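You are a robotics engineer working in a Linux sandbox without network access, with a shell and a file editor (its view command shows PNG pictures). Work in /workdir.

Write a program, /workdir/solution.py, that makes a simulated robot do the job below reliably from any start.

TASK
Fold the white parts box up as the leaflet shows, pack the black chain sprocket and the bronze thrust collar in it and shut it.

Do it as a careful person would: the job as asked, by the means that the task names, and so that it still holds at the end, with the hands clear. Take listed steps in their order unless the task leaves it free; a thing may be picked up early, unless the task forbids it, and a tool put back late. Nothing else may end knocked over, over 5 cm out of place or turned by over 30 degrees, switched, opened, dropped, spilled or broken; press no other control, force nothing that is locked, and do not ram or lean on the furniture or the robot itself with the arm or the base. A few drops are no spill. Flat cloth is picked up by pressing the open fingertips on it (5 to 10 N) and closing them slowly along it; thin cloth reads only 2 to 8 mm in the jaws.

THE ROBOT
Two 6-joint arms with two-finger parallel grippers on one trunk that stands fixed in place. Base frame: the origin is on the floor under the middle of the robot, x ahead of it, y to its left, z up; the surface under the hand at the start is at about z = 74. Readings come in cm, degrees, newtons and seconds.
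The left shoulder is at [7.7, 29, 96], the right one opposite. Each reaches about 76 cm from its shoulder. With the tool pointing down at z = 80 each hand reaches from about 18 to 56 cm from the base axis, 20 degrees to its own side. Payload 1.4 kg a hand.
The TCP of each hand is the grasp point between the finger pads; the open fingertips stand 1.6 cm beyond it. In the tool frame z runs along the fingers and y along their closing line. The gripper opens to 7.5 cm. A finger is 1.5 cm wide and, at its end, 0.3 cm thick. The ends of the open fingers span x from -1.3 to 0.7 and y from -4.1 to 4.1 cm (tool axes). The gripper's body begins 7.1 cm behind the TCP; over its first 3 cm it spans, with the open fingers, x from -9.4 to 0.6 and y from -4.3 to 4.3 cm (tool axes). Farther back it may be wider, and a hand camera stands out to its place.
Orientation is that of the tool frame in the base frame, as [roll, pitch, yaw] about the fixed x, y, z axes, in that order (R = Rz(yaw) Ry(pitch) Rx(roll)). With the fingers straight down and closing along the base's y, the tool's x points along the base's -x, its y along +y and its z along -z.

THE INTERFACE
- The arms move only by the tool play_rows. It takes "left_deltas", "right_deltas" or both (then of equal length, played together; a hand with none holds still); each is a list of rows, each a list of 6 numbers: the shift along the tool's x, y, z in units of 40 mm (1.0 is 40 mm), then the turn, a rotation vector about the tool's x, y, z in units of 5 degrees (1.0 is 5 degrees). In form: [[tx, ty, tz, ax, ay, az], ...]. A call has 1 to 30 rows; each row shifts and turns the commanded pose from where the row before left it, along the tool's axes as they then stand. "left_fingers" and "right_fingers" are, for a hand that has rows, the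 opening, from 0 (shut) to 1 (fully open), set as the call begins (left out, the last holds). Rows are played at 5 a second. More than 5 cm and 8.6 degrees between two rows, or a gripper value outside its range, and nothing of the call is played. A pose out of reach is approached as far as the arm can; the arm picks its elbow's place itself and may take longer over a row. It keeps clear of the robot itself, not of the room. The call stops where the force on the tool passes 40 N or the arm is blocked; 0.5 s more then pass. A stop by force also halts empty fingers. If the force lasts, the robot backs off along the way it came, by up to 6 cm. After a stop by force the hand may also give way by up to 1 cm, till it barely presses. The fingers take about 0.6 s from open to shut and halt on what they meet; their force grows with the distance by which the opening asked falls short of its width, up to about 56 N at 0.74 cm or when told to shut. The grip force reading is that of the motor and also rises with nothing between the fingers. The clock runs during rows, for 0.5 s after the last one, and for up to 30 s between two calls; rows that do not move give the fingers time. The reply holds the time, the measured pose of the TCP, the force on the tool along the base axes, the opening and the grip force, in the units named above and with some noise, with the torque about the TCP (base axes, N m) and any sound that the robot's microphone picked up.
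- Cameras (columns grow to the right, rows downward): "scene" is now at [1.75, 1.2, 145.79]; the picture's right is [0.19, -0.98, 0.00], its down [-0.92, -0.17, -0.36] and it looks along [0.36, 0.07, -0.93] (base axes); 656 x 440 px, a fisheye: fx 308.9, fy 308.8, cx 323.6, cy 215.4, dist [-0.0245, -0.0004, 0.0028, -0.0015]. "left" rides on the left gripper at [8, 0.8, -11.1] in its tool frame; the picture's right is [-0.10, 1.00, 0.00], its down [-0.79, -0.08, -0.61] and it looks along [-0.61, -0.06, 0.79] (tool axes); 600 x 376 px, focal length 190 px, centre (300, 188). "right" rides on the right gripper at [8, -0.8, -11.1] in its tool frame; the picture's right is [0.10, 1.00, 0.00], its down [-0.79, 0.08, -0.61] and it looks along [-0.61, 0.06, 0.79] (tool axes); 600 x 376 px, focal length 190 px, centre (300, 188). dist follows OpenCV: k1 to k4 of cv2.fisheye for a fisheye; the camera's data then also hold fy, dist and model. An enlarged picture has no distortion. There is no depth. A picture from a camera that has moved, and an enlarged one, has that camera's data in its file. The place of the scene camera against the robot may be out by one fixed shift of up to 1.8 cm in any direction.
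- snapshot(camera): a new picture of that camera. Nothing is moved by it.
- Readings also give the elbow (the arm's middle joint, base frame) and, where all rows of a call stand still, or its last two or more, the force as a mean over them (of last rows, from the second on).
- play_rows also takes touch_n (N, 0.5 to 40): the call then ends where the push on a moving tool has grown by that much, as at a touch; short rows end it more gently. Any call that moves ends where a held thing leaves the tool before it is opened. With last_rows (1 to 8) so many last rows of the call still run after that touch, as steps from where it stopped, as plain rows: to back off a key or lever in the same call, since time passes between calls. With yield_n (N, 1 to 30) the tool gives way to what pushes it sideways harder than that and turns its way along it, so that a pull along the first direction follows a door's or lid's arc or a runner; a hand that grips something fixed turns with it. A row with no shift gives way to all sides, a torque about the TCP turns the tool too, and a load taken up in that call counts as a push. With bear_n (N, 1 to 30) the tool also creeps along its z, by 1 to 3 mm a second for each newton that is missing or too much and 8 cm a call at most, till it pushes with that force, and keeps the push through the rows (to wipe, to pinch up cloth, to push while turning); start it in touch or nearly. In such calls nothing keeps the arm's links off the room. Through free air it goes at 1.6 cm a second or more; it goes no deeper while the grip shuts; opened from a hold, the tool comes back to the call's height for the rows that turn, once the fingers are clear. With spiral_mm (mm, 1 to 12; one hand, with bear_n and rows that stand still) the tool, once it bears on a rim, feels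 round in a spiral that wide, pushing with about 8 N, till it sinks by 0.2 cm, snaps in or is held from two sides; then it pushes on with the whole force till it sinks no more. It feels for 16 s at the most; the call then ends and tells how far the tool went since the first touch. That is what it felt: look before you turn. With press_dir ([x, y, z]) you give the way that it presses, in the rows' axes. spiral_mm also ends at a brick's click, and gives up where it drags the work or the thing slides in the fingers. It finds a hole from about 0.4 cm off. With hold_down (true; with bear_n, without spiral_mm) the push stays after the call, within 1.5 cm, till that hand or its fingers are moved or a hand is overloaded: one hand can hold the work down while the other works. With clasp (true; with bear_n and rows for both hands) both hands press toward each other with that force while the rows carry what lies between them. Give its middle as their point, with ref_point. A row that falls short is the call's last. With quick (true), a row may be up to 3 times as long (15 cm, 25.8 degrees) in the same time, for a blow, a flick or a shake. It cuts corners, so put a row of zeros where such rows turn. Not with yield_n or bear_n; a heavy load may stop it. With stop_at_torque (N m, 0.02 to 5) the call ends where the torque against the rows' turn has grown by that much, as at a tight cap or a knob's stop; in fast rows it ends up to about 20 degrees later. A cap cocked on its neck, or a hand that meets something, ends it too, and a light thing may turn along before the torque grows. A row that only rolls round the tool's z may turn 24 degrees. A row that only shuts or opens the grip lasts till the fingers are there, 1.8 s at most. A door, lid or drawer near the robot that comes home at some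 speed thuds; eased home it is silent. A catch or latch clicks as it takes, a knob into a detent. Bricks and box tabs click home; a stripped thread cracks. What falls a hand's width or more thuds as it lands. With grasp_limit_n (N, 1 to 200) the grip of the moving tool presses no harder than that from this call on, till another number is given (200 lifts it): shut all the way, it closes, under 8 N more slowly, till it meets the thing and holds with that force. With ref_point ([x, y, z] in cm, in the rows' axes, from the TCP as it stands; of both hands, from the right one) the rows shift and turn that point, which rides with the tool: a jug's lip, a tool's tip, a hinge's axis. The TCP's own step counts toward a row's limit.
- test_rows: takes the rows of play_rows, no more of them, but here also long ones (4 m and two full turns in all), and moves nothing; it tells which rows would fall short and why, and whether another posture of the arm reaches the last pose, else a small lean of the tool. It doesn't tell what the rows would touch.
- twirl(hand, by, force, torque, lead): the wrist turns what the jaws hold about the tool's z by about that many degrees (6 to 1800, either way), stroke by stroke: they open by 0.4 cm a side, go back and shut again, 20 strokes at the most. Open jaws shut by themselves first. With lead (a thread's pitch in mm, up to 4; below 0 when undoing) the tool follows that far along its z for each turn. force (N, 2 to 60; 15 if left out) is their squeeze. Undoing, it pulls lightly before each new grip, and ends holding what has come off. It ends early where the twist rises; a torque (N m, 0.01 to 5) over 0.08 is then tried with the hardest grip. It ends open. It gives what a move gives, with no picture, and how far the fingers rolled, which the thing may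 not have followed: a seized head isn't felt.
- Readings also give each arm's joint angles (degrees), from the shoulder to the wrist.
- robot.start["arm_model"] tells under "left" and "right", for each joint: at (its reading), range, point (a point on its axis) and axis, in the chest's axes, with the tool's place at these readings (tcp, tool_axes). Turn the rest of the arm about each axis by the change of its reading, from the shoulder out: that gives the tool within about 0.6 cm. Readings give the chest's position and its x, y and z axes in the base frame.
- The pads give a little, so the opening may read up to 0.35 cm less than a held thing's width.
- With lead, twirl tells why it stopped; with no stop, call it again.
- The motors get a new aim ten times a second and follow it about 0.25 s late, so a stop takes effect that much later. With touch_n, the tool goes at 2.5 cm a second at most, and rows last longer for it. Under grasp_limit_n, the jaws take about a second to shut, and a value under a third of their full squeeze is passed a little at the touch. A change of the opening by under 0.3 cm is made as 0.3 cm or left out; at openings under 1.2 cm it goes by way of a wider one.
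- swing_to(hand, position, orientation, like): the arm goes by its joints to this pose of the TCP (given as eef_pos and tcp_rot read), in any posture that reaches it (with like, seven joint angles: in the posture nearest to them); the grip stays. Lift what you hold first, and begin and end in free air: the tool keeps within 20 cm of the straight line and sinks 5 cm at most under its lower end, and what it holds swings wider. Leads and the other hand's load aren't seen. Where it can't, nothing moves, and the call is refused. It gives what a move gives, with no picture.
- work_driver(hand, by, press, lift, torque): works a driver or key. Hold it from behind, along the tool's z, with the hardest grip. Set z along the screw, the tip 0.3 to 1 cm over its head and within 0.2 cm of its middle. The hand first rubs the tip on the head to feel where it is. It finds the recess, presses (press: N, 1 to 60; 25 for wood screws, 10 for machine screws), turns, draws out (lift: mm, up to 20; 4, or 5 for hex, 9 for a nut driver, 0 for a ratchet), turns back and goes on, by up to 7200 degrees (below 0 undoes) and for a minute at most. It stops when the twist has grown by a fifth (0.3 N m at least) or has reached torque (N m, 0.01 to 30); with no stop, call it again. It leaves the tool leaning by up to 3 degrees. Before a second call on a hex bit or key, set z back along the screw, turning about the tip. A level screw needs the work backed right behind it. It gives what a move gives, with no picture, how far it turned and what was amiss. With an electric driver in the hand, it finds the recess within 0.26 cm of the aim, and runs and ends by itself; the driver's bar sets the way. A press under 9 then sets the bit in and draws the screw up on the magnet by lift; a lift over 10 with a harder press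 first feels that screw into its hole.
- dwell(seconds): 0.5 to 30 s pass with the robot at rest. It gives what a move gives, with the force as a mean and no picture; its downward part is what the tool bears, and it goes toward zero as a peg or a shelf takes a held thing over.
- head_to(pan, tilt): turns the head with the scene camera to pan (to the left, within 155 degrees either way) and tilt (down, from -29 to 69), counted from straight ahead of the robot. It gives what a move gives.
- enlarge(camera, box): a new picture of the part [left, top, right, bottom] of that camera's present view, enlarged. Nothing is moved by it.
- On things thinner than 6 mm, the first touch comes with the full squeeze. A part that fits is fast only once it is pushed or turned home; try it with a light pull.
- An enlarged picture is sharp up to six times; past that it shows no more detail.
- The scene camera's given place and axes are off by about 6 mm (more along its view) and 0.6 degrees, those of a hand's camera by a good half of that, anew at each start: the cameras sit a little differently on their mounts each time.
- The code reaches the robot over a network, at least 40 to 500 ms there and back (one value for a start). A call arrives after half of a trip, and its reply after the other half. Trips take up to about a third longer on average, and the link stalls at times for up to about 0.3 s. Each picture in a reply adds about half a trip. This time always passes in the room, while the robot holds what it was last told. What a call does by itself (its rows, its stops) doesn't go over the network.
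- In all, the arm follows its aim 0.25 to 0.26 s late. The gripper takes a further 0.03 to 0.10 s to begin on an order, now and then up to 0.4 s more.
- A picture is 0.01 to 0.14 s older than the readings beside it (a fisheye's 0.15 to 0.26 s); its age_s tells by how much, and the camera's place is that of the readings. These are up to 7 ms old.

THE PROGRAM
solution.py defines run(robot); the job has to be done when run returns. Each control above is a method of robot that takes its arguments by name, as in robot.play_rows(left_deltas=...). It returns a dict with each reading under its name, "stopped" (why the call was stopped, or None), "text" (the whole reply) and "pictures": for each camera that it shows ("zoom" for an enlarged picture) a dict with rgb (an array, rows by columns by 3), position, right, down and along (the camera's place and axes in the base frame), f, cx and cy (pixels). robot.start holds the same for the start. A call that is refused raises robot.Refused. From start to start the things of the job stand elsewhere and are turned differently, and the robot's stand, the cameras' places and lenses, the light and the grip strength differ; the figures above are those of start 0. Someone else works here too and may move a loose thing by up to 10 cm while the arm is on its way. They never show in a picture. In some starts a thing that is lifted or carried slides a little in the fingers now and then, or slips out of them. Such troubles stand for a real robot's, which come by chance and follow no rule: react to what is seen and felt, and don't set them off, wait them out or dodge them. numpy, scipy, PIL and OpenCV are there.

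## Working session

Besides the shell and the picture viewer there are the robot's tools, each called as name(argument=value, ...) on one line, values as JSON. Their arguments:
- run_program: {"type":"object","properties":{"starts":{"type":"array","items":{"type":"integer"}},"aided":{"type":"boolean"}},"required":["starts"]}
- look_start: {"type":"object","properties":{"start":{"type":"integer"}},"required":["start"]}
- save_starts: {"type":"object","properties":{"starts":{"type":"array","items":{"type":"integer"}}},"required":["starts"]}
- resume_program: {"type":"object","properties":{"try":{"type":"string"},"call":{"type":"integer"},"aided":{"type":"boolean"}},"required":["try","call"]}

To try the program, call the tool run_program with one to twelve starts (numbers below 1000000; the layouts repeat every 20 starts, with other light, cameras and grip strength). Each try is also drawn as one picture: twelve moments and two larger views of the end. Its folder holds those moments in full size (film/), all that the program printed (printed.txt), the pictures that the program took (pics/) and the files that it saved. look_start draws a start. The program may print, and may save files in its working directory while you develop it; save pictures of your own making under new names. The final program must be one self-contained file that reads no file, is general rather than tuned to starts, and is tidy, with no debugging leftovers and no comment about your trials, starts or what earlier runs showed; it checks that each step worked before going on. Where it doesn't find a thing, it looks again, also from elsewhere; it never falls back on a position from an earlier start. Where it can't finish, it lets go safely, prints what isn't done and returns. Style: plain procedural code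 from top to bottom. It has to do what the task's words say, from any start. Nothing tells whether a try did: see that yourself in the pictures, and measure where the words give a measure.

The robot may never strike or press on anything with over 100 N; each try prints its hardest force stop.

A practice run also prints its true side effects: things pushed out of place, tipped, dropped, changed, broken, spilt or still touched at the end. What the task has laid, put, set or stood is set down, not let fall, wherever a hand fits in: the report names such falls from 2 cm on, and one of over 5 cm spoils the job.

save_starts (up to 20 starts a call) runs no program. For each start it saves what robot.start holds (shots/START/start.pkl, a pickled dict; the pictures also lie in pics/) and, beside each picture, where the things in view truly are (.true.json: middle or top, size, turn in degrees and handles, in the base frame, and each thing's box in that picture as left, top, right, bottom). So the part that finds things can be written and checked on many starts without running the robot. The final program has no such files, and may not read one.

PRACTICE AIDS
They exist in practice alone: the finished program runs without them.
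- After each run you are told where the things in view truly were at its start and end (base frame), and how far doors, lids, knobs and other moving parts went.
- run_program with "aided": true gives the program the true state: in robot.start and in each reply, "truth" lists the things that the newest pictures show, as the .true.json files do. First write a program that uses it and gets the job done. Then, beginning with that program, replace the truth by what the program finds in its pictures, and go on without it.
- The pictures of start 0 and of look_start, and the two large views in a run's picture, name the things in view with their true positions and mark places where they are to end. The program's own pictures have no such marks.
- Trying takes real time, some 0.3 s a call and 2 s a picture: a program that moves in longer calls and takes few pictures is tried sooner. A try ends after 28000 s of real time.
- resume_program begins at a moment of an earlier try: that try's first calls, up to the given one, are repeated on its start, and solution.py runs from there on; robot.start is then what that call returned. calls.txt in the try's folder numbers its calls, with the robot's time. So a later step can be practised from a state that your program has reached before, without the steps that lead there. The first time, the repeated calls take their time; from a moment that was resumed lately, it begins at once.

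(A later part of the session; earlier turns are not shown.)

```bash
cd /workdir; cat src/l_lid.py; cat src/h_two.py
```

```text
# ---------------------------------------------------------------- shutting the lid

LIFTED = (54, 2, 70)  # the angles of the back wall, the lid and its flap as the lid is held up
PUSH_AT = 6.2  # how far from its hinge the lid is pushed
HOVER = 150  # the lid's slope as its flap is pushed in
WATCH = (-12.5, 10.5)  # from where the other hand watches the lid
# The angles of the back wall and the lid, the tool's lean and its opening.
LID_PATH = ((40, 10, -55, 0), (60, 26, -52, 3.7), (75, 37, -46, OPEN), (92, 47, -42, OPEN), (92, 57, -43, OPEN))


def lid_slope():
    """The lid's angle to the table: 0 where it lies open, 180 where it is shut."""
    return angle("back") + angle("lid")


def lid_end():
    return on_panel("lid", [0, 27.49, 0], {})[0]


def tilted(way, point, lean):
    """A pose of the hand at the lid, which also leans towards the robot to spare its wrist."""
    return point + 1.2 * pointing(way.heading)[:, 0], leaning(way, lean) @ spin(1, -0.2 - 0.007 * abs(lean))


def by_flap(way, back, lid, flap, radius=2.6):
    """The pose with the fingers along the lid's flap."""
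    point = on_panel("flap", [0, 27.49 + radius, 0], {"back": back, "lid": lid, "flap": flap})[0]
    return tilted(way, point, back + lid + flap - 90)


def under_lid(way, end, depth):
    """The pose with the shut fingers that far in under the lid's end."""
    lean = LID_PATH[0][2]
    point, inward = end + 1.8 * slope(way, lean), slope(way, lean - 90)
    return tilted(way, point + inward * min(depth, (point[2] - 1.1) / -inward[2]), lean)


def on_lid(way, back, lid, lean, opening=OPEN):
    """The pose with the inner fingertip on the lid's outer face."""
    point = on_panel("lid", [0, 13.14 + PUSH_AT, -HALF_CARD - 0.15], {"back": back, "lid": lid})[0]
    return tilted(way, point + slope(way, lean) * opening / 2, lean)


def ways_to_shut():
    ways = []
    for arm, heading, turn in product(S.arms.values(), (0, 180), (0, 20)):
        way = SimpleNamespace(arm=arm, name="lid", heading=heading, out=np.array([0, 1.0, 0]))
        way.front = partial(at_front, 90 - turn * np.cos(np.radians(heading)), u=1.2 * np.cos(np.radians(heading)))
        way.ready = tilted(way, [0, 25, 18], 0)
        poses = [way.ready, by_flap(way, 0, 0, 56), by_flap(way, *LIFTED)]
        poses += [under_lid(way, np.array([0, 26, height]), depth) for height, depth in ((14, -2), (7, -2), (7, 6))]
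        poses += [on_lid(way, *state) for state in LID_PATH[::2]] + [on_lid(way, 90, 78, -24), on_lid(way, 90, 90, -12)]
        holder = [way.front(-8, 9)] + [way.front()] * 7 + [way.front(-5.6, 9.5), way.front(-6.4), way.front(*WATCH)]
        way.poses = [(arm, poses, 6), (other(arm), holder, 0)]
        ways.append(way)
    return ways


def lift_lid(way):
    """Lifts the lid by its flap until it stays well clear of the table."""
    arm = way.arm
    for _ in range(3):
        if lid_end()[2] > 4.2 or lid_slope() > 30:
            return
        start = np.array([angle(name) for name in ("back", "lid", "flap")])
        rest = np.array([24, 0, start[2]])
        S.doubt, S.safe_height = {"back": (0, 39), "lid": (0, 15)}, 16
        move(arm, [by_flap(way, *start, radius) for radius in (7, 2.6)], opening=4)
        move(arm, [by_flap(way, *start)], opening=0, rows=4, grasp_limit_n=30)
        move(arm, [by_flap(way, *x) for x in np.linspace(start, LIFTED, 8)], speed=10)
        move(arm, [by_flap(way, *LIFTED)], rows=HOLD_ROWS)
        move(arm, [by_flap(way, *x) for x in np.linspace(LIFTED, rest, 4)], speed=10)
        move(arm, [by_flap(way, *rest)], opening=4, rows=2)
        move(arm, [by_flap(way, *rest, 7), way.ready])
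        expect("back", rest[0])
        look(arm)
    raise Failed("the lid won't stay up")


def inner_tip(way):
    """The tip of the finger that is on the lid, in the tool frame."""
    return TIP - [0, np.sign(way.ready[1][1, 1]) * OPEN / 2, 0]


def turn_lid(way, degrees, rows=6, **options):
    """Turns the hand on the lid about the lid's hinge, to this slope."""
    arm, tip, hinge = way.arm, inner_tip(way), on_panel("lid", [0, 13.14, 0], {})[0]
    point, R = to_box(*pose_at(arm, arm.aim, tip))
    turns = spin(0, np.radians(degrees - way.slope) * np.arange(1, rows + 1) / rows)
    play(arm, aims_for(arm, *to_room(hinge + turns @ (point - hinge), turns @ R), tip), at=tip, **options)
    way.slope, S.x[SLOT["lid"]] = degrees, np.radians(degrees - angle("back"))


def watch_lid(way, **ranges):
    """Looks at the lid with the other hand's camera, these creases being in doubt. Gives its slope."""
    loosen(POSE, [0.6, 0.6, 0.02])
    view = picture(other(way.arm).hand)
    if not see(view, ranges) or lid_slope() > 161 and parts_inside(view):  # a shut lid has the open box's outline
        raise Failed("the lid isn't seen over the box")
    return lid_slope()


def at_flap(way, degrees):
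    """The pose with the other hand's fingertips on the outer face of the flap at this angle."""
    point = on_panel("flap", [0, 27.49 + 3.5, -HALF_CARD], {"flap": degrees})[0]
    return way.front(point[1] - 0.43, point[2] - 0.34)


def swing_lid(way):
    """Pushes the back wall up and the lid over. The outer finger ends behind the wall, as a stop for the box."""
    arm, holder = way.arm, other(way.arm)
    if lid_slope() < 60:
        point, R = under_lid(way, lid_end(), -2)
        move(arm, [(np.r_[point[:2], 16], R), (point, R), under_lid(way, lid_end(), 6)], opening=0)
    S.doubt, S.safe_height = {"back": (0, 90), "lid": (0, 96)}, 20
    for state in LID_PATH:
        move(arm, [on_lid(way, *state)], speed=6, opening=state[3])
    way.slope = HOVER
    assume(("back", *BACK_EARS, "lid"), [90, 90, 90, state[1]])
    move(holder, [way.front(-7.1, 6.9)], force=[0, 0, 0], rows=2)
    move(holder, [way.front(-12, 8), way.front(*WATCH)])


def push_flap(way, depth):
    """Pushes the flap in over the front wall and holds it so while both hands go down with the lid, then lets go."""
    holder = other(way.arm)
    poses = [at_flap(way, x) for x in arc(min(angle("flap"), 65) - 28, 120 + 16 * depth, 10)]
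    move(holder, [way.front(WATCH[0], poses[0][0][2]), poses[0]])
    move(holder, poses[1:], speed=3)
    descent = [to_room(*way.front(depth + np.interp(height, [6, 6.7, 9], [-5.9, -5.4, -5.2]), height))
               for height in np.linspace(poses[-1][0][2], 6, 12)]
    rows = rows_for(holder, aims_for(holder, *map(np.array, zip(*descent))))
    turn_lid(way, 162, len(rows), force=[0, 0, -1], **{holder.hand + "_deltas": rows})
    turn_lid(way, 166, 4, force=[0, 0, -3])
    move(holder, [way.front(-8, 6.6), way.front(-12, 8), way.front(*WATCH)], speed=5)
    turn_lid(way, 169, 3)
    turn_lid(way, HOVER, 10, force=[0, 0, 0])
    assume(["back"], 87)


def tuck_flap(way):
    """Works the flap in behind the front wall. Once it is there, the lid no longer rises with the hand."""
    depths = [0, 0.3, 0.6]
    for _ in range(12):
        seen = watch_lid(way, lid=(45, 93), flap=(45, 96))
        if seen > 161:
            return
        way.slope = seen
        if abs(seen - HOVER) > 3:
            turn_lid(way, HOVER)
        elif depths:
            push_flap(way, depths.pop(0))
        else:
            break
    raise Failed("the flap doesn't go in")


def press_home(way):
    """Presses the lid down flush with the walls or, if it won't stay so, as far as it goes."""
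    arm, tip = way.arm, inner_tip(way)
    turn_lid(way, 181, 10)
    assume(["flap"], 90)
    point, R = to_box(*pose_at(arm, arm.aim, tip))
    for press in (2.5, 12):
        move(arm, [(point, R)], tip, speed=2, force=[0, 0, -press], rows=HOLD_ROWS + 6)
        move(arm, [(point + [0, 0.3, 2.2], R)], tip, speed=2, force=[0, 0, 0], rows=10)
        if watch_lid(way, lid=(69, 96)) > 176.5:
            break
    move(arm, [(point + [0, 2, 8], R)], tip, rows=12)
    if watch_lid(way, lid=(39, 96)) < 174:
        raise Failed("the lid doesn't stay shut")
    S.doubt, S.safe_height = {}, 11


def shut_lid(ways):
    """Shuts the box; the other hand holds it down at first and then tucks the flap in."""
    mend_ears()
    way = arrive(ways)
    if lid_slope() > 174 and not parts_inside(picture(way.arm.hand)):
        return
    holder = other(way.arm)
    travel(holder, *way.front(-8, 9), 0, alone=False)
    touch_down(holder, way.front(), 12)
    loosen(POSE, [0.3, 0.3, 0.02])
    look(way.arm)
    lift_lid(way)
    swing_lid(way)
    flap = angle("flap")
    try:
        tuck_flap(way)
        press_home(way)
    except Failed:
        assume(("flap", *BACK_EARS), [flap, EAR_LEAST[1], EAR_LEAST[1]])  # an ear may have been in the way
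        raise


# ---------------------------------------------------------------- folding with one hand while the other holds the blank

def on_panel(name, point, angles):
    """A point of the flat blank and its panel's axes, in the box frame, with creases at these angles."""
    x = np.r_[0, 0, 0, S.x[3:]]
    for crease, degrees in angles.items():
        x[SLOT[crease]] = np.radians(degrees)
    turn, shift = (frames[NAMES.index(name)] for frames in panel_frames(x)[:2])
    return turn @ point + shift - [0, 0, TABLE], turn


def on_blank(v, lean):
    """Poses that press on the flat blank at v, leaning towards +v."""
    return [(np.array([0, v, 2 * HALF_CARD]) + 2 * pointing(x)[:, 0], pointing(x, lean, 90)) for x in (0, 180)]


def at_front(heading, v=-6.9, height=6.1, u=0):
    """The pose that presses on the rolled wall, with the backs of the fingers nearly level."""
    return np.array([u, v, height]), pointing(heading, 38, heading + 180)


def over(pose):
    """The pose drawn back along the fingers until they clear the walls."""
    point, R = pose
    return point - R[:, 2] * (8 - point[2]) / -R[2, 2], R


def hold_blank(way):
    holder = other(way.arm)
    travel(holder, *over(way.hold), 0, alone=False)
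    touch_down(holder, way.hold, 12)


def release_blank(way):
    move(other(way.arm), [(way.hold[0] + [0, 0, 0.5], way.hold[1])], force=[0, 0, 0], rows=2)
    move(other(way.arm), [over(way.hold)])
    park(other(way.arm))


SIDE_LEAST = 74
EAR_START = 32  # closing the open fingers at this angle takes a straight ear along
EAR_END = {-1: 147, 1: 151}  # how far the front and the back ears are overbent
EAR_LEAST = {-1: 78, 1: 82}  # a back ear that stands out farther jams the back wall
BACK_EARS = ("ear", -1, 1), ("ear", 1, 1)


def on_ear(work, degrees, up=0):
    """The pose with the fingers astride the ear's top edge."""
    _, s, t = work.name
    point, turn = on_panel(work.name, [s * (11.3 + up), t * 11.1, 0], {work.name: degrees, ("side", s): 82 + up})
    x, z = np.array([0, work.facing, 0]), np.array([-s, 0, 0])
    return point, turn @ np.c_[x, np.cross(z, x), z]


def ways_to_turn(ear, holds):
    """Each way to turn an ear while the other hand takes one of these holds."""
    ways = []
    for arm, facing, hold in product(S.arms.values(), (-1, 1), holds):
        way = SimpleNamespace(arm=arm, name=ear, facing=facing, hold=hold)
        held = [on_ear(way, x) for x in (EAR_START, 90, EAR_END[ear[2]])]
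        free = [on_ear(way, x, 6) for x in (EAR_START, 90)]
        way.poses, way.ready = [(arm, held + free, 3.5), (other(arm), [hold] * 3 + [over(hold)] * 2, 0)], free[0]
        ways.append(way)
    return ways


def turn_ear(way):
    """Turns an ear in by its top edge and holds it overbent."""
    arm, name = way.arm, way.name
    start, end = max(angle(name), EAR_START), EAR_END[name[2]]
    rest, (point, R) = KEPT * end, on_ear(way, end)
    S.doubt = {name: (0, 115)}
    hold_blank(way)
    move(arm, [on_ear(way, start, up) for up in (6, 3, 0)], opening=OPEN if start < 60 else 4)
    move(arm, [on_ear(way, start)], opening=0, rows=4, grasp_limit_n=20)
    move(arm, [on_ear(way, x) for x in arc(start, end, 7.5)], turn_speed=40)
    short = (point - where(arm)) @ R[:, 1]
    move(arm, [(point + np.clip(short, -1.2, 1.2) * R[:, 1], R)], rows=HOLD_ROWS + 3)
    move(arm, [on_ear(way, x) for x in arc(end, rest, 7.5)], turn_speed=40)
    move(arm, [on_ear(way, rest)], opening=3.5, rows=2)
    move(arm, [on_ear(way, rest, 6)])
    release_blank(way)
    expect(name, rest)


def fold_ear(ways):
    """Turns an ear in until it stays nearly square to its wall."""
    name = ways[0].name
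    for spare in (3, 3, 1.5, 0, 0):
        way = arrive(ways)
        if angle(name) > EAR_LEAST[name[2]] + spare:
            return
        if angle(("side", name[1])) < 55:
            fold_flap(ways_to_fold(("side", name[1])), SIDE_LEAST)
        else:
            turn_ear(way)
    raise Failed(f"the {name} won't stay in")


def mend_ears():
    """Turns the back ears in again where they may have opened, as long as the back wall is down."""
    for ear in BACK_EARS:
        if angle(ear) < EAR_LEAST[1] + 1.5 and angle("back") < 30:
            S.doubt = {**S.doubt, ear: (60, 100)}
            fold_ear(ways_to_turn(ear, [at_front(x, u=-4.5 * ear[1]) for x in (70, 90, 110)]))


# The roll (the sum of the angles of the wall top's two creases), the tool's lean, its opening and its push.
ROLL_PATH = ((45, -40, 5, 0), (70, -40, 5.6, 1.5), (95, -35, 6, 3), (115, -28, 5.8, 4), (130, -20, 5.2, 5),
             (140, -14, 4.6, 5), (150, -8, 3.6, 5))
PLATE = np.array([-8, 0, -6])  # where the gripper's base meets a wall that stands between the fingers


def rocked(way, lean, roll):
    """The tool across the front wall, tipped along it so that its base comes to lie over the wall's top."""
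    return leaning(way, lean) @ spin(1, np.radians(np.interp(roll, [45, 140], [0, 24])))


def behind(way, front, roll, lean=-40, opening=0):
    """The pose with the inner fingertip behind the inner wall, or under its end while that is low."""
    lead = np.interp(roll, [0, 18, 45, 100], [0, 9, 9, 0])
    edge = on_panel("inner", [way.side * np.interp(front, [0, 70], [0, 5.6]), -19.2, -HALF_CARD],
                    {"front": front, "top": roll / 2 - lead, "inner": roll / 2 + lead})[0]
    downward = -slope(way, max(front + roll, 103 + lean))
    depth = np.interp(front + roll, [60, 90, 150, 185], [2, 1.3, 1.3, 2])  # less while the push lifts the box's front
    point = edge + downward * min(depth, (edge[2] - 0.7) / max(-downward[2], 0.01))
    return point + slope(way, lean) * (opening / 2 + 0.25 * (front + roll < 140)), rocked(way, lean, roll)


def astride(way, up=0):
    """The pose with the fingers astride the rolled wall and the gripper's base on its top."""
    return np.array([5.6 * way.side, -7.33, 2.3 + up]), rocked(way, 0, 180)


def on_ears(height):
    """The pose with the backs of the fingers across both back ears."""
    return at_front(270, 5.6, height)


def ways_to_roll():
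    ways = []
    for arm, side in product(S.arms.values(), (-1, 1)):
        way = SimpleNamespace(arm=arm, heading=90 - 90 * side, out=np.array([0, -1.0, 0]), side=side)
        way.ready = np.array([0, -15, 10]), leaning(way, -15)
        poses = [way.ready, behind(way, 0, 18), behind(way, 45, 30), astride(way), astride(way, 6.5)]
        poses += [behind(way, 90, *state[:3]) for state in ROLL_PATH[::2]]
        way.poses = [(arm, poses, 3.5), (other(arm), [on_ears(9.5)] + [on_ears(5.4)] * (len(poses) - 1), 6)]
        ways.append(way)
    return ways


def hold_sides(holder):
    """Presses on both back ears and draws them together, which stands the side walls upright."""
    travel(holder, *on_ears(9.5), OPEN, alone=False)
    look(holder)
    touch_down(holder, on_ears(6.3), 6)
    narrowest = np.interp((angle(("side", -1)) + angle(("side", 1))) / 2, [75, 80], [4.4, 5.2])
    for opening in np.linspace(OPEN, narrowest, 4)[1:]:
        move(holder, [on_ears(3.4 + 0.39 * opening)], opening=opening, force=[0, 0, -12], rows=4)


def raise_front(way):
    """Gets the inner fingertip behind the inner wall and lifts the front wall by it."""
    arm, front, roll = way.arm, angle("front"), angle("top") + angle("inner")
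    opening = 6 * (front > 35)
    point, R = behind(way, front, roll, opening=opening)
    move(arm, [(point + [0, -4, 5], R)], opening=opening, rows=6)
    move(arm, [(point + [0, -2.5, 0.8], R), (point, R)], speed=6)
    states = [(x, roll + (x - front) / 5) for x in arc(front, 70, 12)]
    move(arm, [behind(way, *state, opening=opening) for state in states], speed=5)
    for wider in (2.5, 5) * (not opening):
        move(arm, [behind(way, *states[-1], opening=wider)], opening=wider)


def snap_tabs(way):
    """Bears on the wall's top and pinches the wall again and again till the tabs drop in. Tells whether they did."""
    arm, (point, R) = way.arm, astride(way)
    top, S.heard = (point + R @ (PLATE - TIP), R), ""
    move(arm, [astride(way, 0.3)], opening=0, rows=8, force=[0, 0, -3], grasp_limit_n=15)
    for push, squeeze in ((15, 20), (22, 20), (22, 30), (26, 20), (26, 45)) + ((29, 30), (29, 45)) * 5:
        for opening in (0, 1.5):
            with suppress(Failed):
                move(arm, [top], PLATE, 1, rows=5, force=[0, 0, -push], opening=opening, grasp_limit_n=squeeze)
        if "click" in S.heard:
            break
    move(arm, [top], PLATE, rows=3, force=[0, 0, 0])
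    move(arm, [astride(way)], opening=3, rows=3)
    return "click" in S.heard


def roll_over(way):
    """Raises the front wall and rolls the inner wall down over the ears until its tabs click."""
    arm, holder = way.arm, other(way.arm)
    path = [state for state in ROLL_PATH if state[0] > angle("top") + angle("inner")]
    hold_sides(holder)
    S.doubt = {"front": (0, 92), "inner": (0, 130)}
    raise_front(way)
    assume(("front", "top", "inner"), [52, 35, 72])  # where they spring back to
    for roll, lean, opening, push in path:
        move(arm, [behind(way, 90, roll, lean, opening)], speed=3, rows=3, force=[0, 0, -push], opening=opening)
    home = where(arm)[2] < 4.6 and snap_tabs(way)  # a hand that stays higher hasn't got astride the wall
    for roll, lean, opening, _ in ROLL_PATH[:1:-1] * (not home):
        move(arm, [behind(way, 90, roll, lean, opening)], opening=opening, force=[0, 0, 0])
    move(arm, [astride(way, 7)])
    move(holder, [on_ears(5.6)], force=[0, 0, 0], rows=2)
    move(holder, [on_ears(9.5)])
    park(holder)
    if not home:
        raise Failed("the tabs haven't clicked")


def roll_front(ways):
    """Makes the double front wall, unless it stands already: without its tabs it would lean far out."""
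    way = arrive(ways)
    if angle("front") < 85:
        roll_over(way)
    assume((("side", -1), ("side", 1), ("ear", -1, -1), ("ear", 1, -1), "top", "inner"), [90, 90, 90, 90, 84, 96])
    S.doubt = dict.fromkeys(BACK_EARS, (60, 100))
    expect("front", 90)
```

```bash
cd /workdir; cat src/a_arm.py src/b_box.py src/c_motion.py
```

```text
"""Folds the white parts box, packs the sprocket and the collar in it and shuts it.

Lengths are in cm. The box frame has its origin on the table under the middle of the
box's floor, u across the box, v towards the lid and w up.
"""
from contextlib import suppress
from functools import partial
from itertools import product
from types import SimpleNamespace

import cv2
import numpy as np
from scipy.ndimage import map_coordinates
from scipy.spatial.transform import Rotation

TABLE = 74.0
HANDS = ("left", "right")
S = SimpleNamespace()  # the robot, its arms and the estimate of the scene


class Failed(Exception):
    """A step that can't be finished."""


# ---------------------------------------------------------------- arm geometry

JOINTS = [0, 1, 3, 4, 5, 6]  # the real joints among the seven that are read
OPEN = 7.5


def spin(axis, angle):
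    """Rotation about x, y or z (0, 1, 2) by an angle or an array of angles."""
    R = np.zeros(np.shape(angle) + (3, 3))
    i, j = (axis + 1) % 3, (axis + 2) % 3
    R[..., axis, axis] = 1
    R[..., i, i] = R[..., j, j] = np.cos(angle)
    R[..., j, i] = np.sin(angle)
    R[..., i, j] = -np.sin(angle)
    return R


def matrix(vector):
    return Rotation.from_rotvec(vector).as_matrix()


def rotvec(R):
    return Rotation.from_matrix(R).as_rotvec()


def norm(vectors):
    return np.linalg.norm(vectors, axis=-1)


def make_arm(start, hand):
    """Link lengths and joint ranges from the robot's own arm model."""
    model = start["arm_model"][hand]
    point, axis = np.array(model["point"])[JOINTS], np.array(model["axis"])[JOINTS]
    at = np.radians(model["at"])[JOINTS]
    wrist = point[5] + (point[4] - point[5]) @ axis[5] * axis[5]
    fore = point[3] - point[2]
    return SimpleNamespace(
        hand=hand,
        loaded=False,
        adrift=False,
        sign=axis[0, 2],
        base=np.r_[point[0, :2], point[1, 2]] + np.round(start["chest position"], 1),
        links=np.array([norm((point[1] - point[0])[:2]), norm(point[2] - point[1]),
                        norm(fore), norm(wrist - point[3])]),
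        bend=at[1] + at[2] - np.arctan2(norm(fore[:2]), fore[2]),
        wrist=np.array(model["tool_axes"]) @ (wrist - model["tcp"]),
        limits=np.radians(model["range"])[JOINTS])


def forward(arm, q):
    """The joints' points and axes, the TCP and the tool's axes for joint angles q (..., 6)."""
    q1, q2, q3, q4, q5, q6 = np.moveaxis(q, -1, 0)
    plane = spin(2, arm.sign * q1)
    points = [arm.base + 0 * plane[..., 0]]
    for length, pitch in zip(arm.links, (np.pi / 2, q2, q2 + q3 - arm.bend, q2 + q3 + q4)):
        points.append(points[-1] + length * (plane @ spin(1, pitch))[..., 2])
    pitched = plane @ spin(1, q2 + q3 + q4)
    R = pitched @ spin(0, arm.sign * (q5 - np.pi / 2)) @ spin(2, arm.sign * q6)
    axes = [arm.sign * plane[..., 2], plane[..., 1], plane[..., 1], plane[..., 1],
            arm.sign * pitched[..., 0], arm.sign * R[..., 2]]
    return np.stack(points + points[-1:], -2), np.stack(axes, -2), points[-1] - R @ arm.wrist, R


def inverse(arm, p, R):
    """Joint angles for TCP poses, without regard to the joints' ranges."""
    shoulder, upper, fore, drop = arm.links
    W = p + R @ arm.wrist - arm.base
    azimuth = np.arctan2(W[..., 1], W[..., 0])
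    M = spin(2, -azimuth) @ R
    pitch = np.arctan2(M[..., 0, 2], M[..., 2, 2]) % (2 * np.pi)
    r = norm(W[..., :2]) - shoulder - drop * np.sin(pitch)
    z = W[..., 2] - drop * np.cos(pitch)
    elbow = np.arccos(np.clip((r * r + z * z - upper ** 2 - fore ** 2) / (2 * upper * fore), -1, 1))
    q2 = np.arctan2(r, z) - np.arctan2(fore * np.sin(elbow), upper + fore * np.cos(elbow))
    q3 = elbow + arm.bend
    return np.stack([arm.sign * azimuth, q2, q3, pitch - q2 - q3,
                     np.pi / 2 - arm.sign * np.arcsin(M[..., 1, 2]),
                     arm.sign * np.arctan2(M[..., 1, 0], M[..., 1, 1])], -1)


def slack(arm, q):
    """How far (degrees) the joints are from their stops and the elbow from being stretched."""
    room = np.minimum(q - arm.limits[:, 0], arm.limits[:, 1] - q).min(-1)
    return np.degrees(np.minimum(room, q[..., 2] - arm.bend - 0.25))


def sag(arm, q):
    """By how much the links hang off the motors' angles under their weight."""
    points, axes, p, R = forward(arm, q)
    tool = p + R @ [-4.4, 0, -10]
    loads = np.stack([tool, points[..., 3, :], tool, tool, tool, tool], -2)
    torque = (np.cross(loads - points, [0, 0, -0.01]) * axes).sum(-1)
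    return np.radians([0, 3, 0, 8.5, 6, 0]) * torque


def balls(arm, q, opening):
    """Spheres (x, y, z, radius) that fill out the gripper, the wrist and the arm."""
    finger = [(0.05, 0.12, 1.2, 0.45), (0.1, 0.3, -1, 0.6), (-2, 0.3, -1, 0.6), (-0.2, 0.6, -3.5, 0.9),
              (-2.2, 0.6, -3.5, 0.9), (-4.2, 0.6, -3.5, 0.9), (-0.5, 1.2, -6, 1.2), (-3.2, 1.2, -6, 1.2),
              (-5.8, 1.2, -6, 1.2), (-8.4, 1.2, -6.4, 1.2)]
    tool = [(x, side * (opening / 2 + y), z, r) for x, y, z, r in finger for side in (1, -1)]
    tool += [(x, y, -8.6, 1.5) for x in (-8.2, -5.7, -3.2, -0.7) for y in (-3.4, 0, 3.4)]
    tool += [(-4.4, 0, z, 3.2) for z in (-11, -14, -17)]
    tool = np.array(tool + [(8.7, 0, -12, 1.8), (1.5, 0, -12.3, 0.6), (4.5, 0, -12.3, 0.6)])
    points, axes, p, R = forward(arm, q)
    shoulder, elbow, knuckle, wrist = np.moveaxis(points[..., 1:5, :], -2, 0)
    centres = [wrist - 2.4 * arm.sign * axes[..., 4, :], (wrist + knuckle) / 2]
    centres += [elbow + (knuckle - elbow) * t for t in np.linspace(0, 1, 7)]
    centres += [shoulder + (elbow - shoulder) * t for t in (0.3, 0.5, 0.7, 0.85)]
    centres = np.concatenate([p[..., None, :] + tool[:, :3] @ np.swapaxes(R, -1, -2),
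                              np.stack(centres, -2)], -2)
    return centres, np.r_[tool[:, 3], 3.0, 3.0, [3.5] * 11]


# ---------------------------------------------------------------- the blank

HALF_CARD = 0.15


def mirrored(half):
    return half + [(-u, v) for u, v in reversed(half)]


def make_panels():
    """Each panel: its parent, a point on its crease, the way it lies from there, its outline."""
    panels = {
        "floor": (None, (0, 0), (0, 1), mirrored([(7.65, -7.65), (7.65, 7.65)])),
        "front": ("floor", (0, -7.65), (0, -1), mirrored([(7.82, -13.19), (7.82, -7.65)])),
        "top": ("front", (0, -13.19), (0, -1), mirrored([(7.45, -13.84), (7.45, -13.19)])),
        "inner": ("top", (0, -13.84), (0, -1), mirrored([(7.1, -19.2), (7.42, -13.84)])),
        "back": ("floor", (0, 7.65), (0, 1), mirrored([(7.66, 7.65), (7.66, 13.14)])),
        "lid": ("back", (0, 13.14), (0, 1), mirrored([(7.25, 13.14), (7.25, 27.49)])),
        "flap": ("lid", (0, 27.49), (0, 1), mirrored([(6.76, 27.49), (5.56, 32.2)]))}
    side = [(7.65, -7.35), (13.17, -7.35), (13.17, 7.35), (7.65, 7.35)]
    ear = [(8.0, 7.35), (12.98, 7.35), (12.98, 11.33), (11.98, 13.35), (8.0, 13.35)]
    wing = [(7.22, 13.84), (8.14, 14.04), (9.23, 14.77), (10.57, 16.43), (11.9, 19.0), (11.9, 25.05),
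            (7.22, 26.89)]
    for s in (-1, 1):
        panels["side", s] = ("floor", (s * 7.65, 0), (s, 0), np.array(side)[::s] * (s, 1))
        panels["wing", s] = ("lid", (s * 7.22, 0), (s, 0), np.array(wing)[::s] * (s, 1))
        for t in (-1, 1):
            panels["ear", s, t] = (("side", s), (0, t * 7.35), (0, t), np.array(ear)[::s * t] * (s, t))
    return panels


PANELS = make_panels()
NAMES = list(PANELS)


def lineage(name):
    return [] if name is None else [name] + lineage(PANELS[name][0])


MOVES = np.array([[crease in lineage(name) for crease in NAMES] for name in NAMES])


def list_edges(step=0.5):
    """Points along the floor's slots, both rims of all cut edges and the creases; their normals and panels."""
    points, normals = [], []
    for s in (-1, 1):
        points += [(s * u, -7 - 0.24 * t, HALF_CARD) for u in np.arange(2.8, 5.7, step) for t in (-1, 1)]
        normals += [(0, t, 0) for _ in np.arange(2.8, 5.7, step) for t in (-1, 1)]
        points += [(s * 4.2 - 1.8 * t, -7, HALF_CARD) for t in (-1, 1)] * 4
        normals += [(t, 0, 0) for t in (-1, 1)] * 4
    owners = [0] * len(points)
    for k, (name, (_, _, _, outline)) in enumerate(PANELS.items()):
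        creases = [PANELS[other][1:3] for other in NAMES[1:] if name in (other, PANELS[other][0])]
        for a, b in zip(np.array(outline), np.roll(outline, -1, axis=0)):
            length = norm(b - a)
            folded = any(max(abs((a - at) @ out), abs((b - at) @ out)) < 0.1 for at, out in creases)
            count = int(length / step / (1 + 0.5 * folded)) * (length > 1)
            for t in (np.arange(count) + 0.8) / (count + 0.6):
                u, v = a + (b - a) * t
                tab = name == "inner" and v < -19.19 and 2.2 < abs(u) < 6.1
                if not tab or 2.8 < abs(u) < 5.5:
                    for w in (0,) if folded else (HALF_CARD, -HALF_CARD):
                        points.append((u, v - 0.3 * tab, w))
                        normals.append(((b - a)[1] / length, (a - b)[0] / length, 0))
                        owners.append(k)
    return np.array(points), np.array(normals), np.array(owners)


EDGE, EDGE_OUT, EDGE_PANEL = list_edges()
EDGE_FOLDED = EDGE[:, 2] == 0

# The estimate: the box's x, y and yaw, its creases' angles, each arm's joint offsets and camera
# mount, the scene camera's mount, and the play of the joints in the newest picture.
POSE = slice(0, 3)
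CREASES = slice(3, 17)
MOUNT = {"left": slice(17, 29), "right": slice(29, 41), "scene": slice(41, 47)}
PLAY = slice(47, 53)
SLOT = {name: 2 + k for k, name in enumerate(NAMES)}


def angle(name):
    return np.degrees(S.x[SLOT[name]])


def assume(names, degrees):
    S.x[[SLOT[name] for name in names]] = np.radians(degrees)


def panel_frames(x):
    """For each panel, the rotation and shift from the flat blank to the room, and its crease."""
    turns, shifts = [spin(2, x[2])], [np.array([x[0], x[1], TABLE + HALF_CARD])]
    axes, pivots = [np.array([0, 0, 1.0])], [shifts[0]]
    for name in NAMES[1:]:
        parent, at, out, _ = PANELS[name]
        R, t = turns[NAMES.index(parent)], shifts[NAMES.index(parent)]
        at, axis = np.array([*at, 0]), np.array([out[1], -out[0], 0.0])
        fold = spin(int(out[0] != 0), x[SLOT[name]] * axis.sum())
        turns.append(R @ fold)
        shifts.append(t + R @ (at - fold @ at))
        axes.append(R @ axis)
        pivots.append(t + R @ at)
    return np.array(turns), np.array(shifts), np.array(axes), np.array(pivots)


# ---------------------------------------------------------------- moving the arms

LAG_UP = np.radians([0.42, 1.12, 0.85, 1.25, 1.1, 0.9])  # how far friction makes the joints trail
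LAG_DOWN = np.radians([0.45, 1.45, 1.05, 1.3, 1.1, 1.0])
BACKLASH = np.array([0.42, 0.08, 0.04, 0.03, 0.13, 0.07])  # the links trail by this share of it again
STIFFNESS = np.array([70, 80, 80, 10, 10, 10]) * 100.0  # N cm per radian
DOWN = np.diag([-1.0, 1, -1])
TIP = np.array([0.05, 0, 1.6])  # between the fingertips, in the tool frame


def other(arm):
    return S.arms[HANDS[arm.hand == "left"]]


def read(reply):
    """Takes in the readings of a reply."""
    for hand, arm in S.arms.items():
        R = Rotation.from_euler("xyz", reply[hand + "_tcp_rot"], degrees=True).as_matrix()
        arm.q = inverse(arm, np.array(reply[hand + "_eef_pos"]), R)
        arm.opening, arm.felt = reply[hand + "_opening"], np.array(reply[hand + "_force"])
        if reply["stopped"]:
            arm.sent, arm.adrift = arm.q, True
    return reply


def to_room(points, R):
    """Poses in the box frame as poses in the room."""
    turn = spin(2, S.x[2])
    return np.array(points, float) @ turn.T + [S.x[0], S.x[1], TABLE], turn @ R


def to_box(point, R):
    turn = spin(2, S.x[2])
    return (point - [S.x[0], S.x[1], TABLE]) @ turn, turn.T @ R


def aims_for(arm, points, R, at=TIP):
    """The joint readings at which the tool's point `at` truly is at these poses in the room."""
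    q = inverse(arm, points - R @ at, R)
    return q - S.x[MOUNT[arm.hand]][:6] - sag(arm, q)


def pose_at(arm, aim, at=TIP):
    _, _, p, R = forward(arm, link_angles(arm, aim, 0, S.x))
    return p + R @ at, R


def where(arm, at=TIP):
    """Where a point of the tool is now, in the box frame."""
    _, _, p, R = forward(arm, link_angles(arm, arm.q, arm.sent - arm.q, S.x))
    return (p + R @ at - [S.x[0], S.x[1], TABLE]) @ spin(2, S.x[2])


def straight(start, poses, speed, turn_speed):
    """A pose for each row along straight lines from start through these poses."""
    points, turns = [], []
    for (p0, R0), (p1, R1) in zip([start] + poses, poses):
        turn = rotvec(R0.T @ R1)
        count = int(max(norm(p1 - p0) / speed, np.degrees(norm(turn)) / turn_speed) * 5) + 1
        shares = np.arange(1, count + 1)[:, None] / count
        points.append(p0 + (p1 - p0) * shares)
        turns.append(R0 @ matrix(turn * shares))
    return np.concatenate(points), np.concatenate(turns)


def rows_for(arm, aims, force=None, at=TIP):
    """The rows that run the joints through these aims, leading them by their lag and by the force to be given."""
    if slack(arm, np.array(aims)).min() < -2:
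        raise Failed(f"a pose is out of the {arm.hand} arm's reach")
    start_force = arm.force
    arm.force = start_force if force is None else spin(2, S.x[2]) @ force
    rows, (_, _, p0, R0) = [], forward(arm, arm.sent)
    for k, aim in enumerate(aims):
        points, axes, p, R = forward(arm, aim)
        push = start_force + (arm.force - start_force) * (k + 1) / len(aims)
        give = np.cross(axes, p + R @ at - points) @ push / STIFFNESS
        arm.lag = np.clip(arm.lag + 12 * (aim - arm.aim), -LAG_DOWN, LAG_UP)
        arm.aim, arm.sent = aim, np.clip(aim + arm.lag * (1 + BACKLASH) + give, *arm.limits.T)
        for p1, R1 in zip(*straight((p0, R0), [forward(arm, arm.sent)[2:]], 24, 42)):
            rows.append(np.r_[(p1 - p0) @ R0 / 4, np.degrees(rotvec(R0.T @ R1)) / 5].tolist())
            p0, R0 = p1, R1
    return rows


def play(arm, aims, opening=None, force=None, at=TIP, **options):
    """Runs an arm through these aims and checks that it gets there."""
    start_force, rows = arm.force, rows_for(arm, aims, force, at)
    if opening is not None:
        options = {arm.hand + "_fingers": float(np.clip(opening / OPEN, 0, 1)), "grasp_limit_n": 200, **options}
    for k in range(0, len(rows), 30):
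        reply = read(S.robot.play_rows(**{arm.hand + "_deltas": rows[k:k + 30]}, **options))
        S.heard += reply["text"]
        if "left the tool" in str(reply["stopped"]) and not arm.loaded:  # card that bends away between the fingers
            if norm(other(arm).force):
                play(other(arm), [other(arm).aim] * 2)
            return play(arm, aims[np.argmin(norm(np.array(aims) - arm.q)):], at=at, **options)
        if reply["stopped"]:
            arrived = norm(pose_at(arm, arm.q)[0] - pose_at(arm, arm.aim)[0]) < 1.6
            if arrived and "blocked" in reply["stopped"] and norm(start_force) + norm(arm.force) > 3:
                return  # a pressing hand counts as blocked
            arm.aim, arm.force = arm.q, np.zeros(3)
            raise Failed(f"the {arm.hand} hand stopped short: {reply['stopped']}")
        arm.adrift |= "out of reach" in reply["text"]
    if "out of reach" in reply["text"] and norm(pose_at(arm, arm.q)[0] - pose_at(arm, arm.aim)[0]) > 3:
        raise Failed(f"the {arm.hand} hand can't get there")


def move(arm, poses, at=TIP, speed=8, turn_speed=30, rows=0, **options):
    """Takes the tool's point `at` through poses of the box frame, in at least so many rows."""
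    way = straight(pose_at(arm, arm.aim, at), [to_room(*pose) for pose in poses], speed, turn_speed)
    aims = list(aims_for(arm, *way, at))
    play(arm, aims + aims[-1:] * max(1, int(rows) - len(aims)), at=at, **options)


def swing(arm, aim):
    """Goes there by the robot's own means, which also sets the commanded pose anew."""
    _, _, p, R = forward(arm, aim)
    try:
        read(S.robot.swing_to(hand=arm.hand, position=p.tolist(), like=np.insert(np.degrees(aim), 2, 0).tolist(),
                              orientation=Rotation.from_matrix(R).as_euler("xyz", degrees=True).tolist()))
    except S.robot.Refused as refusal:
        raise Failed(f"the {arm.hand} arm finds no way: {refusal}") from refusal
    arm.sent, arm.aim, arm.force, arm.adrift = aim, arm.q, np.zeros(3), False
    arm.lag = np.clip(aim - arm.q, -LAG_DOWN, LAG_UP)


def glide(arm, aim, **options):
    """Goes there through free air, all joints turning evenly; the arm draws back where something is in its way."""
    distance = norm(forward(arm, aim)[2] - forward(arm, arm.aim)[2])
    shares = np.linspace(0, 1, int(max(distance / 4, np.degrees(abs(aim - arm.aim).max()) / 7)) + 2)[1:, None]
    bows = np.arange(4)[:, None, None] * np.sin(np.pi * shares) * np.radians([0, -9, 6, 1, 0, 0])
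    paths = arm.aim + (aim - arm.aim) * shares + bows
    centres, radii = balls(arm, paths, OPEN)
    ease = np.minimum((room_gap(centres) - radii).min(2), slack(arm, paths))
    path = paths[np.argmax(np.minimum(ease, 2).sum(1) - 0.3 * np.arange(4))]
    play(arm, list(path) + [aim], force=np.zeros(3), **options)


def pointing(heading, lean=0, towards=0):
    """The tool pointing down, its camera towards heading, its top leaning that way (degrees)."""
    axis = spin(2, np.radians(towards))[:, 1]
    return matrix(axis * np.radians(lean)) @ spin(2, np.radians(heading + 180)) @ DOWN


def rise(arm, height):
    """Lifts the fingertips straight up to that height over the table, if they are lower."""
    point, R = pose_at(arm, arm.aim)
    if point[2] < TABLE + height - 0.5:
        aims = aims_for(arm, *straight((point, R), [(np.r_[point[:2], TABLE + height], R)], 12, 30))
        play(arm, list(np.clip(aims, *(arm.limits + [0.03, -0.03]).T)), force=np.zeros(3))


def parked(arm, wrist):
    """The joints with the hand out of the way at its own side, the last one at this angle."""
    return np.r_[inverse(arm, np.array([27, -38 * arm.sign, 99.0]), DOWN)[:5], wrist]


def park(arm):
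    if norm(parked(arm, arm.aim[5]) - arm.aim) > 0.1:
        rise(arm, S.safe_height)
        glide(arm, parked(arm, arm.aim[5]))


def travel(arm, point, R, opening, alone=True):
    """Takes a hand over the box's walls to a pose above them."""
    goal = aims_for(arm, *to_room(point, R))
    if alone:
        park(other(arm))
    elif abs(goal[5] - arm.aim[5]) > 0.5:
        glide(arm, parked(arm, goal[5]))
    if norm(pose_at(arm, goal)[0] - pose_at(arm, arm.aim)[0]) > 7 or norm(goal - arm.aim) > 0.5:
        rise(arm, S.safe_height)
    glide(arm, goal, opening=opening)
    if arm.adrift:
        swing(arm, goal)


def touch_down(arm, pose, force, **options):
    """Comes down gently on this pose and presses with that force."""
    move(arm, [(pose[0] + [0, 0, 1], pose[1])], **options)
    move(arm, [pose], speed=1.5, force=[0, 0, -force], rows=6)
```

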